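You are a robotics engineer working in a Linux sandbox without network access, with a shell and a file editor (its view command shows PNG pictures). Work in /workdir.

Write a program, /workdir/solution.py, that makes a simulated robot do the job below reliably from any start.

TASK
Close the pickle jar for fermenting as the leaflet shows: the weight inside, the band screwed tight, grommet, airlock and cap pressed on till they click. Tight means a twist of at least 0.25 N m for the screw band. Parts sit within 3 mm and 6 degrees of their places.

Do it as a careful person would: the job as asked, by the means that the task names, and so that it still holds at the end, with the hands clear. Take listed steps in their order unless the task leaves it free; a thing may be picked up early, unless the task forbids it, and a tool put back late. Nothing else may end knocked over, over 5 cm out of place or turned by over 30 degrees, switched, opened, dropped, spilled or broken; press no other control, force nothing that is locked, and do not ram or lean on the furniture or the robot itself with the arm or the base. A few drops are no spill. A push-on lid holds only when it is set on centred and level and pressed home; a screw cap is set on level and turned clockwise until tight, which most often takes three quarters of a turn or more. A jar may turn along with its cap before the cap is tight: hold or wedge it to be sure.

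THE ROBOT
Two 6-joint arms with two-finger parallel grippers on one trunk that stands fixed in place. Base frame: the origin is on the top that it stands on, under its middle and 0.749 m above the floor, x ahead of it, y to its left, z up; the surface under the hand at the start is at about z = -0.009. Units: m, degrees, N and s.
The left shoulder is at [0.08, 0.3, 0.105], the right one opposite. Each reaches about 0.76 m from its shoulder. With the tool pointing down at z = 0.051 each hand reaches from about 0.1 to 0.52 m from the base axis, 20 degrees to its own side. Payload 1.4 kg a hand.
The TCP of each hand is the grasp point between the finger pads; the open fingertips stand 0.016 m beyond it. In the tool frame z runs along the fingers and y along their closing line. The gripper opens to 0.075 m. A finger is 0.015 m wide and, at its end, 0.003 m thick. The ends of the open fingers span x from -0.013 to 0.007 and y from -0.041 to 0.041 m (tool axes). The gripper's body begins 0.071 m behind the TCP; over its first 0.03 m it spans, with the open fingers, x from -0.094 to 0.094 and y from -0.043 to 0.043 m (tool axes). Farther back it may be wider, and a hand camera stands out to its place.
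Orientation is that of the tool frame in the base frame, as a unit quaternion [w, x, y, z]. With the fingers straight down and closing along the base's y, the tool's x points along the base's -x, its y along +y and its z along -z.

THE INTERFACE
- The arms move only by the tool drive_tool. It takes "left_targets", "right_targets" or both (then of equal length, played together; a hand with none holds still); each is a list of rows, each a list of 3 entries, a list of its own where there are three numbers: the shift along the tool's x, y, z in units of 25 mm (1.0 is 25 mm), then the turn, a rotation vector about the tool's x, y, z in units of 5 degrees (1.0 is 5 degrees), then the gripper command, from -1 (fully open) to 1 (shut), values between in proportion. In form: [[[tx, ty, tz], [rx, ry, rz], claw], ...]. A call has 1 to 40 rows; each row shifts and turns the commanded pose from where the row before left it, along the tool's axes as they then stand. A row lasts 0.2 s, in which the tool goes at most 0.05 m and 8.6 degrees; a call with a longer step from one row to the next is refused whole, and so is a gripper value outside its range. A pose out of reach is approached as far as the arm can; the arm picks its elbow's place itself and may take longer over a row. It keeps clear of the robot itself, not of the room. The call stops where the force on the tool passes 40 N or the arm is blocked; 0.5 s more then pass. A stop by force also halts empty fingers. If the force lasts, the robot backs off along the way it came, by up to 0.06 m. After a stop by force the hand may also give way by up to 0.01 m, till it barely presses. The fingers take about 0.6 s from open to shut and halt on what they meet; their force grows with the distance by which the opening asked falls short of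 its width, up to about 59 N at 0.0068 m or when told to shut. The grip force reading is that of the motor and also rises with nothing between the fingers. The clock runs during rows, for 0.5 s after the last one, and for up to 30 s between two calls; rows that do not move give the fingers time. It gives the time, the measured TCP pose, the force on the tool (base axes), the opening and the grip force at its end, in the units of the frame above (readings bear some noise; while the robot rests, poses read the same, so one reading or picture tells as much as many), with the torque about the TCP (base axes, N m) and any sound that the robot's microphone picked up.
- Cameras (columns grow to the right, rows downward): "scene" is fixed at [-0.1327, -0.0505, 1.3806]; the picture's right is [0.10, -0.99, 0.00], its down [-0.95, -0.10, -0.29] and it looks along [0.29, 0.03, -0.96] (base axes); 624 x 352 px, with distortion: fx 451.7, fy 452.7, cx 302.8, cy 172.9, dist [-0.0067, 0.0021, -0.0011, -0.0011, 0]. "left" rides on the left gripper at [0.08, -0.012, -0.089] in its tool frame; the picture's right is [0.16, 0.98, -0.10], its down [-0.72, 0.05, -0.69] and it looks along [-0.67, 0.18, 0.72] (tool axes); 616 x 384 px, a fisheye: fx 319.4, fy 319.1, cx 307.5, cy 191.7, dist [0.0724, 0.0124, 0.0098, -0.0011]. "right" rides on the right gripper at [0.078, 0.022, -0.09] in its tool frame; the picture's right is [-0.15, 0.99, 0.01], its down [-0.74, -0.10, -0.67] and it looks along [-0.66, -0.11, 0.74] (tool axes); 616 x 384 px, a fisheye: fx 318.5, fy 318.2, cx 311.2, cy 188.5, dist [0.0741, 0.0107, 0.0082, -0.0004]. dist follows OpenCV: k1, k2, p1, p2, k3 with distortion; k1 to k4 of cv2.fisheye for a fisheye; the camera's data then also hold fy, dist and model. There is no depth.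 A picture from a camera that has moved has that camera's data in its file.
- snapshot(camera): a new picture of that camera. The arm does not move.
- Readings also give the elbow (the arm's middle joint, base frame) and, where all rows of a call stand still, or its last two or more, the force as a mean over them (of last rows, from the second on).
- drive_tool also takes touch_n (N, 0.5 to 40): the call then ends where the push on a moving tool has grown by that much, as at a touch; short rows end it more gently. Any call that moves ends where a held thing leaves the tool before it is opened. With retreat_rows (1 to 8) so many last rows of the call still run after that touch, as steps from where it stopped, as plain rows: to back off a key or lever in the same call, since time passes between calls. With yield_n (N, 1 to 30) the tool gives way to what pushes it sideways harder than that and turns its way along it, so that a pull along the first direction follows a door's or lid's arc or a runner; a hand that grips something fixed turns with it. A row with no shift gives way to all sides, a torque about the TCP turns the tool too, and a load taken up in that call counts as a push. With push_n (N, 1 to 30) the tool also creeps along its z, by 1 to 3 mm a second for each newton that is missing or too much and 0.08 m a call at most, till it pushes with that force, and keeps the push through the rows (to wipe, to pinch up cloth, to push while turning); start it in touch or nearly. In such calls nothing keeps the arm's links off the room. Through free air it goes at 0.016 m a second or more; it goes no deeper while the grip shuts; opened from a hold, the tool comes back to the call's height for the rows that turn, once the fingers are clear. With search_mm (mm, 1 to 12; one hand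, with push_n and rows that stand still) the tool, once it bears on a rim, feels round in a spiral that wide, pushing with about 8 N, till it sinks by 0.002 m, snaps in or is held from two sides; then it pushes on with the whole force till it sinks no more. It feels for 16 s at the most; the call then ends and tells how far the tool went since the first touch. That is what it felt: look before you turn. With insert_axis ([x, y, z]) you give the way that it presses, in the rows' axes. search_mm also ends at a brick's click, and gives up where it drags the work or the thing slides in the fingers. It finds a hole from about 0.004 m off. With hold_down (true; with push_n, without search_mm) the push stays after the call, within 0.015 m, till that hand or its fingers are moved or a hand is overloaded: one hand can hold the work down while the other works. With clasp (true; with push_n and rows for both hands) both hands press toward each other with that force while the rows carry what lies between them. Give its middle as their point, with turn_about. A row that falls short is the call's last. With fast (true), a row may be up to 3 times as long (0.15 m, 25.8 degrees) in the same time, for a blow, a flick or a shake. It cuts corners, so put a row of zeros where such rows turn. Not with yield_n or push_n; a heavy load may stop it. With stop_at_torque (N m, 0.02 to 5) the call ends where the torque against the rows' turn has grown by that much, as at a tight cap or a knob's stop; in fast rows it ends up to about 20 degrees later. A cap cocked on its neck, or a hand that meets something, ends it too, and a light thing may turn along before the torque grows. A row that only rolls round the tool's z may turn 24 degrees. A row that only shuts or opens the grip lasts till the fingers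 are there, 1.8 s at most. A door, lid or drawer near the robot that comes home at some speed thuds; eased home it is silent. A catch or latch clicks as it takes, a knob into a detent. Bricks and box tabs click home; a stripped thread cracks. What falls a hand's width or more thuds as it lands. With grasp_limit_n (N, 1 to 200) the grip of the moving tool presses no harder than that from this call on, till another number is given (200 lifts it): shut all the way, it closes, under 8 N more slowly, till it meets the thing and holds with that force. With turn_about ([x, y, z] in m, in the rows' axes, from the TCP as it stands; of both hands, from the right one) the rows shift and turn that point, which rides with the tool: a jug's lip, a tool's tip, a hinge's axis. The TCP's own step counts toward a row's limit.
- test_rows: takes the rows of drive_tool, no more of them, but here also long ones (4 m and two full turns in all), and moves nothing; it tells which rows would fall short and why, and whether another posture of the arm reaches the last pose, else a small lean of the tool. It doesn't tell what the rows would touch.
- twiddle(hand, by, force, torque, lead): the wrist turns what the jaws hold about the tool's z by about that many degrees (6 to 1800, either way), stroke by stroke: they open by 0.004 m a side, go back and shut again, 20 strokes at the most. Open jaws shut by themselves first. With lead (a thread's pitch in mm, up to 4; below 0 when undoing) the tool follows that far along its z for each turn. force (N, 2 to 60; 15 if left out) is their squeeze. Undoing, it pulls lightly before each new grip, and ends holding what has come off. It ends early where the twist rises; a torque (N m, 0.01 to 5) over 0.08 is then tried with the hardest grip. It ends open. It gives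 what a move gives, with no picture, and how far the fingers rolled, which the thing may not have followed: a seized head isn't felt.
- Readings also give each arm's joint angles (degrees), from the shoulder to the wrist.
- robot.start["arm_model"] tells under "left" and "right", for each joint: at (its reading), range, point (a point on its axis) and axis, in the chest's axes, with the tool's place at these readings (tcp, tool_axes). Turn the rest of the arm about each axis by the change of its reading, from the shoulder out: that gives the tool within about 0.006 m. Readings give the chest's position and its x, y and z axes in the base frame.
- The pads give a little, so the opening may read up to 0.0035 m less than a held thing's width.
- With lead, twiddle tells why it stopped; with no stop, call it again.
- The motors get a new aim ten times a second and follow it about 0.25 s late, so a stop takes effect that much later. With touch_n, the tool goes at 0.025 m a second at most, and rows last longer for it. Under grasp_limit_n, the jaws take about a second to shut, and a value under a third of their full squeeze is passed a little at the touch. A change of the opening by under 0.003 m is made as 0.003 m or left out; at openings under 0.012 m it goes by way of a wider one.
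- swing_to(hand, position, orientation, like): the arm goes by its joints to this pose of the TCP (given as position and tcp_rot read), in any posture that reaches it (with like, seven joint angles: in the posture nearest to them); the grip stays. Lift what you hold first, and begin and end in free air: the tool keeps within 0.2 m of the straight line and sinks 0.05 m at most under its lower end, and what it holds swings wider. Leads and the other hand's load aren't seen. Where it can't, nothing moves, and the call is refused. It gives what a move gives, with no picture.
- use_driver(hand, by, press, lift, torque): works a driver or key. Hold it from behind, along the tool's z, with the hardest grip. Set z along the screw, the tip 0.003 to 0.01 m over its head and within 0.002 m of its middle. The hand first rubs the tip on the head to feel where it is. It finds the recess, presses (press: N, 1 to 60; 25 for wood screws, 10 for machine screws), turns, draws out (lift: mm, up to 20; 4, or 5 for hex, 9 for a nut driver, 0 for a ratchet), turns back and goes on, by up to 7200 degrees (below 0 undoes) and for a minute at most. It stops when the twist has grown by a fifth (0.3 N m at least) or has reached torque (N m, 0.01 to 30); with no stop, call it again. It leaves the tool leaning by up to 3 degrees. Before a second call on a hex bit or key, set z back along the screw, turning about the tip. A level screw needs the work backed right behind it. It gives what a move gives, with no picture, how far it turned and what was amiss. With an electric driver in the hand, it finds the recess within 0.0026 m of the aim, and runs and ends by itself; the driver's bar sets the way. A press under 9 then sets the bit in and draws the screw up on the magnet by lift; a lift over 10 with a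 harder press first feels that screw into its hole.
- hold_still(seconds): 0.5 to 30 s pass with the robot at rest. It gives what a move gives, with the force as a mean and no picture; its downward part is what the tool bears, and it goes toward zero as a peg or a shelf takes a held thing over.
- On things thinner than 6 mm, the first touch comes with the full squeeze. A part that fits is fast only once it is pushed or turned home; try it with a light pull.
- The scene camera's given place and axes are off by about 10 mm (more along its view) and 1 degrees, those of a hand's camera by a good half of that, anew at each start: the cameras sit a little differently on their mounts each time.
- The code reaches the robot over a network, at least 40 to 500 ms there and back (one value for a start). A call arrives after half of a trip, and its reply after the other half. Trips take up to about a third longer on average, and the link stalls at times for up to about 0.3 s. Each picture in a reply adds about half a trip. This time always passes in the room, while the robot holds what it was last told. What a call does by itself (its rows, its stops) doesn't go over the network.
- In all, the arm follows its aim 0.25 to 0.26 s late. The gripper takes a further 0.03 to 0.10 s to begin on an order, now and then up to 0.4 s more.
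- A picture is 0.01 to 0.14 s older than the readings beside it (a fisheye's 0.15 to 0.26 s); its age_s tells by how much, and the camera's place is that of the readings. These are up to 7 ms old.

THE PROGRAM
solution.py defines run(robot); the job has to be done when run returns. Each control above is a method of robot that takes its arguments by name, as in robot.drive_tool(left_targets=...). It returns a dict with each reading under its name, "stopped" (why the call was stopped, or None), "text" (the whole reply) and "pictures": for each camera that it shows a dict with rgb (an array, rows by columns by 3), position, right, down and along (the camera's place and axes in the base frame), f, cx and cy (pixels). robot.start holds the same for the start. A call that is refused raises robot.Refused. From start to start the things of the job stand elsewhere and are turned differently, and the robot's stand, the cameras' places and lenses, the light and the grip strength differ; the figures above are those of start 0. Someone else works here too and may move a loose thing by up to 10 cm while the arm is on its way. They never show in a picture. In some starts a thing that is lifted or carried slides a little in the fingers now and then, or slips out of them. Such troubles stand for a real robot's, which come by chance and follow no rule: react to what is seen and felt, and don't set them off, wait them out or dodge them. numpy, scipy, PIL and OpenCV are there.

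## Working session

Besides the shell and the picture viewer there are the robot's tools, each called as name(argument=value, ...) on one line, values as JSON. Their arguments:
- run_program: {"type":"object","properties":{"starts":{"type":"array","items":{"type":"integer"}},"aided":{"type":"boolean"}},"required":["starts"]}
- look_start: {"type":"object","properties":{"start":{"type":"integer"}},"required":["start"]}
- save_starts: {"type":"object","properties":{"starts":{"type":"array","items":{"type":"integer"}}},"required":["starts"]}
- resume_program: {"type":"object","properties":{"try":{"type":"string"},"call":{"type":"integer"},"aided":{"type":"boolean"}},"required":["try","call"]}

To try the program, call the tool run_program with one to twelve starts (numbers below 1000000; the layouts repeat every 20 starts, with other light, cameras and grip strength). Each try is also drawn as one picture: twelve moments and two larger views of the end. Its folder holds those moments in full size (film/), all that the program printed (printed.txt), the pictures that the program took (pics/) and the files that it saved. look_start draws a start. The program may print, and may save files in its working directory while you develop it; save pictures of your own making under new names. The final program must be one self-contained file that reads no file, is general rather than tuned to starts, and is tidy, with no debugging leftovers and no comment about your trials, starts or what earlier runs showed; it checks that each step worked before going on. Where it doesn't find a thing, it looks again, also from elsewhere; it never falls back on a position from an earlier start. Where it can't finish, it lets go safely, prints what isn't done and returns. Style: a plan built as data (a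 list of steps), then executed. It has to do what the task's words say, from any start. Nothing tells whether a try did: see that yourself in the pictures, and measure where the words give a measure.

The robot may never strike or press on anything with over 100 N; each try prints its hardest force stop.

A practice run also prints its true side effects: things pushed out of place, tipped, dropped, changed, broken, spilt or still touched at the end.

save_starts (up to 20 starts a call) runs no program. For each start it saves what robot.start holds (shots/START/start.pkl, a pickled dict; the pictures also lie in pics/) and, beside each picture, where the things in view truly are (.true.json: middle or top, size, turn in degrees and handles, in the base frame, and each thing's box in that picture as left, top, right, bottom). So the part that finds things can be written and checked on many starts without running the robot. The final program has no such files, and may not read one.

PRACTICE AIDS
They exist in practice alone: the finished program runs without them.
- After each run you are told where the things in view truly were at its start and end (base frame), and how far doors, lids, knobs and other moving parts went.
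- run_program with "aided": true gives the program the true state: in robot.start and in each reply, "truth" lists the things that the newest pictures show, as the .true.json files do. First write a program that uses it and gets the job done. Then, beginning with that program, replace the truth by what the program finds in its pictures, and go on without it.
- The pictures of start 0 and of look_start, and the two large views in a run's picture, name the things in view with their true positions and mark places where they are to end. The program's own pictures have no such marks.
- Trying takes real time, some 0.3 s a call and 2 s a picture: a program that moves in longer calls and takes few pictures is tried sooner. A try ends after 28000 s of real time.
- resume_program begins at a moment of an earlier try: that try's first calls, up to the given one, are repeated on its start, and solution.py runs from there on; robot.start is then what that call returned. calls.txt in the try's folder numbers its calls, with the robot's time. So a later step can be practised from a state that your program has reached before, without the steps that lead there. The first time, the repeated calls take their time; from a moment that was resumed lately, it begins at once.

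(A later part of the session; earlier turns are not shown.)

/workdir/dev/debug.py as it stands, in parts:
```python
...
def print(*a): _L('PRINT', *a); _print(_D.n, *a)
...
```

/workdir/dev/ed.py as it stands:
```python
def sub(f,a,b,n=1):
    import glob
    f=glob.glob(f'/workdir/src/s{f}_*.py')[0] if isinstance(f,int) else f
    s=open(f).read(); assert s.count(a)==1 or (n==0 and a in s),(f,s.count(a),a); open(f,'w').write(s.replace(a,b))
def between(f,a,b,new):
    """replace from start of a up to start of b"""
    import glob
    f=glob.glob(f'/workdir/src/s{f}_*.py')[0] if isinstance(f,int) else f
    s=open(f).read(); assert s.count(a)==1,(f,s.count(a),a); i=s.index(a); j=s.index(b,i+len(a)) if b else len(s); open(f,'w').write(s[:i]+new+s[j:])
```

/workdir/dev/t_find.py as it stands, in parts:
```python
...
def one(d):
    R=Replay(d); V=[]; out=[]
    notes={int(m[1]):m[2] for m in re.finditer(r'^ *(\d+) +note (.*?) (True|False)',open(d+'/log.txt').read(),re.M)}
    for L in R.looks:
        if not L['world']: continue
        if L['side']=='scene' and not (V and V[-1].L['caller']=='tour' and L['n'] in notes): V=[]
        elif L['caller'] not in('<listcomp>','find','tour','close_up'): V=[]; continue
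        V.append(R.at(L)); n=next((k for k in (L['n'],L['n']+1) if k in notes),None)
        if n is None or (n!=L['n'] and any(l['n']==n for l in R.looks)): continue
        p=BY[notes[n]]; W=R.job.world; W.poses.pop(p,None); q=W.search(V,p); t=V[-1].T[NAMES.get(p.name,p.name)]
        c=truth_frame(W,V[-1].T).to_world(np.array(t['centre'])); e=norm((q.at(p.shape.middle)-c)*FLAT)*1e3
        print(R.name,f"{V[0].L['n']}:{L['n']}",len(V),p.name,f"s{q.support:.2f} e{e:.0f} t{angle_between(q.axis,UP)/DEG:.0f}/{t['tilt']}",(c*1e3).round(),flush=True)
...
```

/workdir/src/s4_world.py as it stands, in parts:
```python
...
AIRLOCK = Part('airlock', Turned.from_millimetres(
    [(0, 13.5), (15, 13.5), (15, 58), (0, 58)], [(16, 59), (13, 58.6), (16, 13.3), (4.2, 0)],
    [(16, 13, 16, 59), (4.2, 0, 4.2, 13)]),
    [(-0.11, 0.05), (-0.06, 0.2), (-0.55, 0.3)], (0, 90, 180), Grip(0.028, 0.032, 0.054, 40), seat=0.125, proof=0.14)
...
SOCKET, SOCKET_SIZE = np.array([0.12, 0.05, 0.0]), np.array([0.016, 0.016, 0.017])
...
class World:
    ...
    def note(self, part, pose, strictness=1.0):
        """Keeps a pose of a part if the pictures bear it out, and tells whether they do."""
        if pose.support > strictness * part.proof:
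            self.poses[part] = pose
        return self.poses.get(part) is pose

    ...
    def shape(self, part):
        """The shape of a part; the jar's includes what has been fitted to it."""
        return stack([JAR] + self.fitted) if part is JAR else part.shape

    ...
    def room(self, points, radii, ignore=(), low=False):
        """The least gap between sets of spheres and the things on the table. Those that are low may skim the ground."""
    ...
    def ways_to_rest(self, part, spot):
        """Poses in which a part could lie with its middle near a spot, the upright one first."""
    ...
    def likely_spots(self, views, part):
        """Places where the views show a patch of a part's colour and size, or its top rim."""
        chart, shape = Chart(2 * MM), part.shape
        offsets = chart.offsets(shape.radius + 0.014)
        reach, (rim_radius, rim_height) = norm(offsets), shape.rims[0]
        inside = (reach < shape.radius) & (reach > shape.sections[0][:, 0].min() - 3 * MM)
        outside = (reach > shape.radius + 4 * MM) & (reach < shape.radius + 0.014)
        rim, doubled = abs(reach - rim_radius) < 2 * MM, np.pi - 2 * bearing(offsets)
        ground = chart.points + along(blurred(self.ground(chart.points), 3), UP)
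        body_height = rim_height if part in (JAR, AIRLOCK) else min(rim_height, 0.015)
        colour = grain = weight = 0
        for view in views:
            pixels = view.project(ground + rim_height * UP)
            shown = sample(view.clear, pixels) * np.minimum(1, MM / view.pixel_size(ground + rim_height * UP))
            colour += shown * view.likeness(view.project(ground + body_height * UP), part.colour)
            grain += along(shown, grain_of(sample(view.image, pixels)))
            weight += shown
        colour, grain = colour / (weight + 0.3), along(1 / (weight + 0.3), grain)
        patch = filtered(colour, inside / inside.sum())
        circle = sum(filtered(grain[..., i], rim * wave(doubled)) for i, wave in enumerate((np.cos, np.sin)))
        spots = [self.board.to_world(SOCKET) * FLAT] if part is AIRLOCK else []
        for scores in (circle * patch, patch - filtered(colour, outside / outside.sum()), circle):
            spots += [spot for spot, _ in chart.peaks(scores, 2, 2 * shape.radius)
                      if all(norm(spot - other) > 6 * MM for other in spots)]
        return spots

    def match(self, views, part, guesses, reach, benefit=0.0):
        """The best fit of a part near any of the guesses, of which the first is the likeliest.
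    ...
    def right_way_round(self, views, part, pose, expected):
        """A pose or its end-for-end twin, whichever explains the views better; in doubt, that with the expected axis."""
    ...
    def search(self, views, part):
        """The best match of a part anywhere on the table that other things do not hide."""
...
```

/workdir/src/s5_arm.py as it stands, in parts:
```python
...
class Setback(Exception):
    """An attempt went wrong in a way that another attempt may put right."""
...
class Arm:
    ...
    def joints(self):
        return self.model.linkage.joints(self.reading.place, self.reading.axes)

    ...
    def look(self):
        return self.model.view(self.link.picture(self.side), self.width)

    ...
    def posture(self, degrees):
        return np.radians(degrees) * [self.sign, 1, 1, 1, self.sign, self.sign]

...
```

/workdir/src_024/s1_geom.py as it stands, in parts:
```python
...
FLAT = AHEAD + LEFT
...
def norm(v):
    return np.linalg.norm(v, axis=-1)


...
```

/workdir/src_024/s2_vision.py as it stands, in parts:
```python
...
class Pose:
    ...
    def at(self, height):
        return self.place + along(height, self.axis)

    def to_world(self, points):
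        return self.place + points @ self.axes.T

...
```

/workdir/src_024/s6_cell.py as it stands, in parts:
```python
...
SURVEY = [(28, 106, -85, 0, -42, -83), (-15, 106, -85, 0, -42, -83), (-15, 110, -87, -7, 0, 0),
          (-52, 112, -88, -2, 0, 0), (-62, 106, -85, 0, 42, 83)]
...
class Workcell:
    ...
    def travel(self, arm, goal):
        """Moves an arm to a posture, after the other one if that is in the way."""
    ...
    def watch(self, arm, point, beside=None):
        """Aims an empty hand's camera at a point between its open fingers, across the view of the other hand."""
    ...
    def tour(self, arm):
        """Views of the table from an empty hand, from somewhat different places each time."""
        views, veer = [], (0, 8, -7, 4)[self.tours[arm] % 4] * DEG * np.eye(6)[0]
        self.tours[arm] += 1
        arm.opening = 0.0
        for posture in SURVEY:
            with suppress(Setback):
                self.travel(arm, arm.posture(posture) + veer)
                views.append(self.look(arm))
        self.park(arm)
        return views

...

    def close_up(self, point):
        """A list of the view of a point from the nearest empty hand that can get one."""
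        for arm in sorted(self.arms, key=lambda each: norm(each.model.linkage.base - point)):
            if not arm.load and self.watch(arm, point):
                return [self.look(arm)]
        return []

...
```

View /workdir/v/a.png

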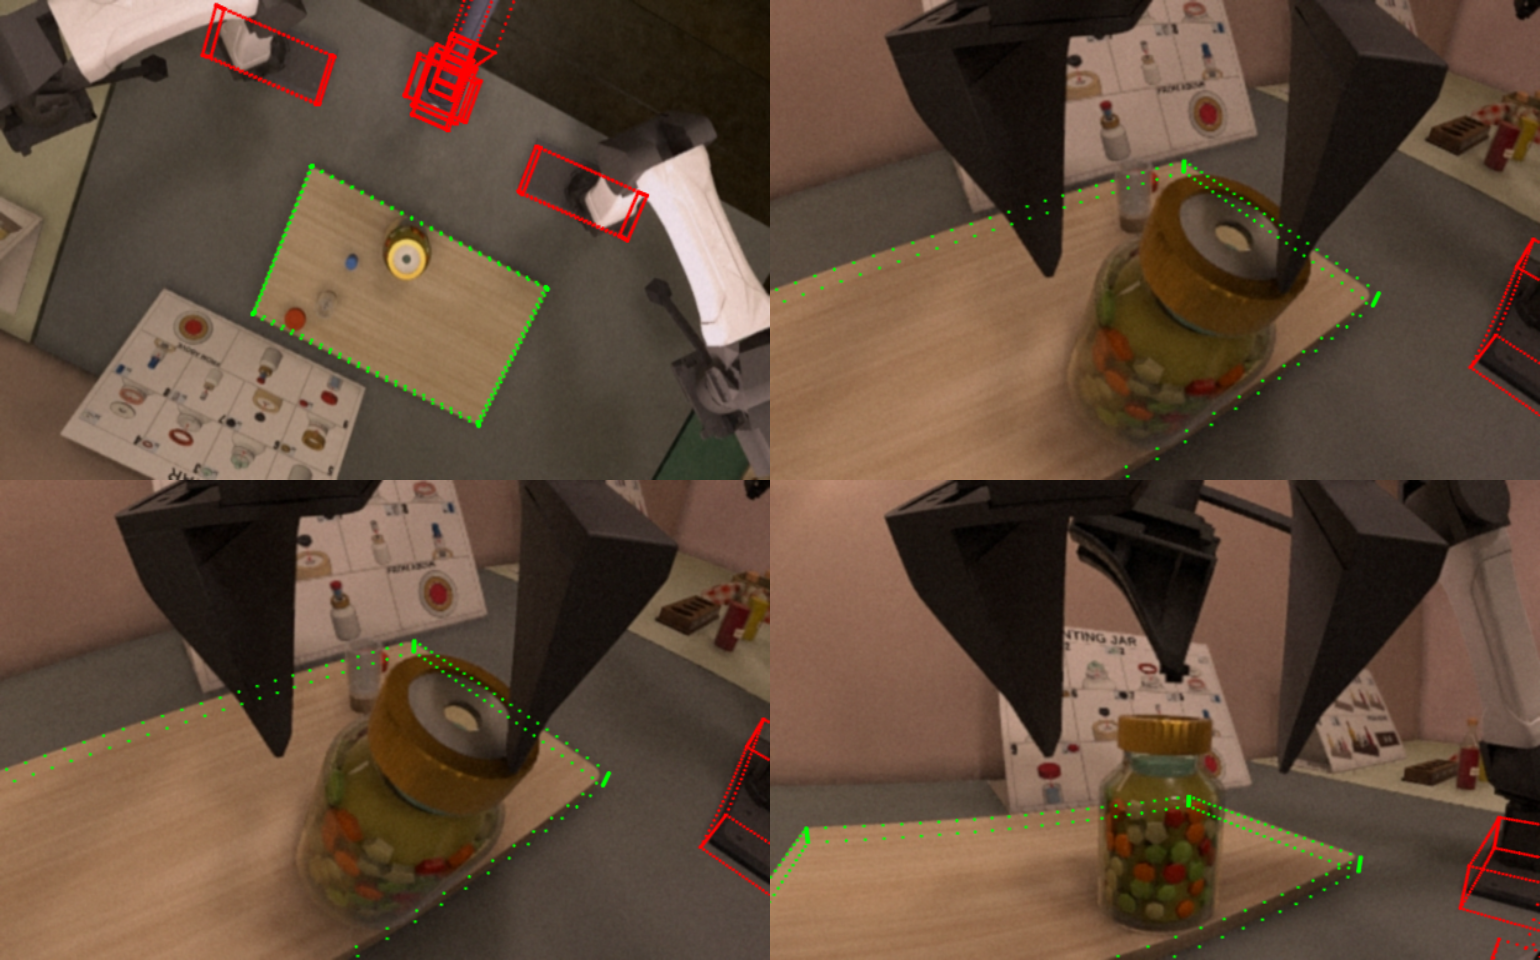

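```bash
cd /workdir/dev && cat > e.py <<'E'
from ed import *
between(6,"    def close_up(self, point):",None,'''    def confirm(self, part):
        """Tells whether the nearest empty hand that can get a close view sees a part where it is thought to be."""
        world, middle = self.world, self.world.poses[part].at(part.shape.middle)
        for arm in sorted(self.arms, key=lambda each: norm(each.model.linkage.base - middle)):
            if not arm.load and self.watch(arm, middle):
                views = [self.look(arm)]
                pose = world.match(views, part, world.ways_to_rest(part, middle), 0.014)
                return world.note(part, world.right_way_round(views, part, pose, 2 * world.poses[part].axis), 1.5)
        return False

    def find(self, part):
        """Looks for a part: from where the cameras are, from all round, and from close to whatever might be it."""
        world, views = self.world, [self.look(arm) for arm in (None, *self.arms)]
        for arm in (None, *(each for each in self.arms if not each.load)):
            with suppress(Setback):
                views += self.tour(arm) + [self.look()] if arm else []
            world.poses[part] = likeliest = world.search(views, part)
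            with suppress(Setback):
                if likeliest.support > 1.5 * part.proof or likeliest.support > 0.4 * part.proof and self.confirm(part):
                    return
        if not world.note(part, world.poses.pop(part)):
            raise Setback(f'the {part.name} is nowhere to be seen')
''')
sub(6,"""        for posture in SURVEY:
            with suppress(Setback):
                self.travel(arm, arm.posture(posture) + veer)
                views.append(self.look(arm))
""","""        for joints in arm.posture(SURVEY) + veer:
            with suppress(Setback):
                if not self.world or self.room(arm, joints[None], alone=True) > 0.012:
                    self.travel(arm, joints)
                    views.append(self.look(arm))
""")
sub(4,"""        spots = [self.board.to_world(SOCKET) * FLAT] if part is AIRLOCK else []
""","""        spots = [self.board.to_world(SOCKET) * FLAT] if part is AIRLOCK else []
        spots += [self.poses[part].at(shape.middle) * FLAT] if part in self.poses else []
""")
sub(4,"Places where the views show a patch of a part's colour and size, or its top rim.","Places where a part was, and where the views show a patch of its colour and size, or its top rim.")
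E
python e.py; sed -i "s/'close_up'/'close_up','confirm'/" t_find.py
python - <<'E'
import re,glob,numpy as np
out=[]
for f in sorted(glob.glob('/workdir/runs/0[12][02468]_*/log.txt')):
    if int(f.split('/')[3][:3])<18: continue
    for l in open(f):
        m=re.match(r' *(\d+) +([lr]) n(\d+) \((.*?)\) e\((.*?)\) F\((.*?)\) Mz(\S+) w(\S+)',l)
        if m and int(m[3])>=8 and not 58<float(m[8])<62:
            e=np.array(m[5].split(),float); F=np.array(m[6].split(),float)
            out.append((np.linalg.norm(e),np.linalg.norm(F),f.split('/')[3],' '.join(l.split())[:110]))
print(len(out),np.percentile([o[0] for o in out],[50,90,99,99.7]),np.percentile([o[1] for o in out],[50,90,99,99.7]))
for o in sorted(out)[::-1][:14]: print(o[2],o[3])
E
grep -l "JT[0-9]" /workdir/runs/02[024]_*/log.txt | while read f; do echo $f $(grep -o "JT[0-9]*" $f | cut -c3- | sort -n | tail -1); done | awk '$2>2'
```

```text
2745 [1.99499373 3.9053807  6.54291226 9.86554809] [ 2.23606798  4.69041576  7.68114575 10.50900895]
024_start82 391 l n25 (217 46 155) e(-13.9 -0.2 4.4) F(-3 2 13) Mz-0.08 w74.6 T(217 -459 251) t21
020_start43 151 r n21 (260 83 188) e(3.9 12.0 3.0) F(-2 -6 -5) Mz0.00 w52.5 me(4.4 12.9 33.2) t2.6 T(7 11 34) t3
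020_start43 423 r n16 (259 84 223) e(5.9 10.1 3.5) F(-2 -2 -3) Mz-0.03 w30.7 me(6.2 10.8 40.9) t2.1 T(5 11 41) t2
020_start53 37 l n25 (280 -116 131) e(-3.9 5.9 -9.7) F(4 -8 -4) Mz-0.01 w53.6 T(290 -116 65) t0
024_start93 39 l n25 (283 -120 130) e(-3.4 5.7 -10.0) F(5 -9 -4) Mz0.02 w52.8 T(290 -115 66) t1
024_start93 204 r n48 (216 20 84) e(6.6 3.2 7.8) F(0 -1 1) Mz0.05 w74.6 T(223 18 12) t0
020_start48 37 r n19 (255 131 154) e(-3.3 -4.4 -8.9) F(5 9 -3) Mz-0.01 w53.5 T(261 134 87) t3
022_start78 54 l n28 (246 -81 151) e(-3.2 6.4 -7.6) F(3 -6 -4) Mz0.08 w52.9 T(247 -79 85) t1
020_start31 38 r n20 (249 101 152) e(-0.4 -6.1 -8.1) F(3 7 -5) Mz-0.06 w53.7 T(244 97 91) t2
022_start74 710 r n29 (210 -448 267) e(8.8 0.6 -1.4) F(0 -0 -0) Mz0.02 w47.5 T(0 0 0) t0
018_start8 39 r n15 (345 55 141) e(-3.7 -3.1 -7.0) F(6 8 -4) Mz0.01 w53.5 T(346 59 73) t2
022_start77 638 r n29 (239 139 55) e(-8.4 -0.2 -1.0) F(0 -0 1) Mz-0.02 w30.7 T(254 143 44) t89
024_start94 344 r n19 (159 -136 239) e(-5.3 -4.5 -4.4) F(-0 1 2) Mz-0.02 w75.0 T(0 0 1) t0 y-31/3
024_start82 318 l n8 (252 22 141) e(-4.2 2.1 -6.7) F(-0 2 -1) Mz-0.04 w74.9 T(0 0 1) t0 y-109/-20
/workdir/runs/020_start43/log.txt 7
/workdir/runs/024_start82/log.txt 7
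```

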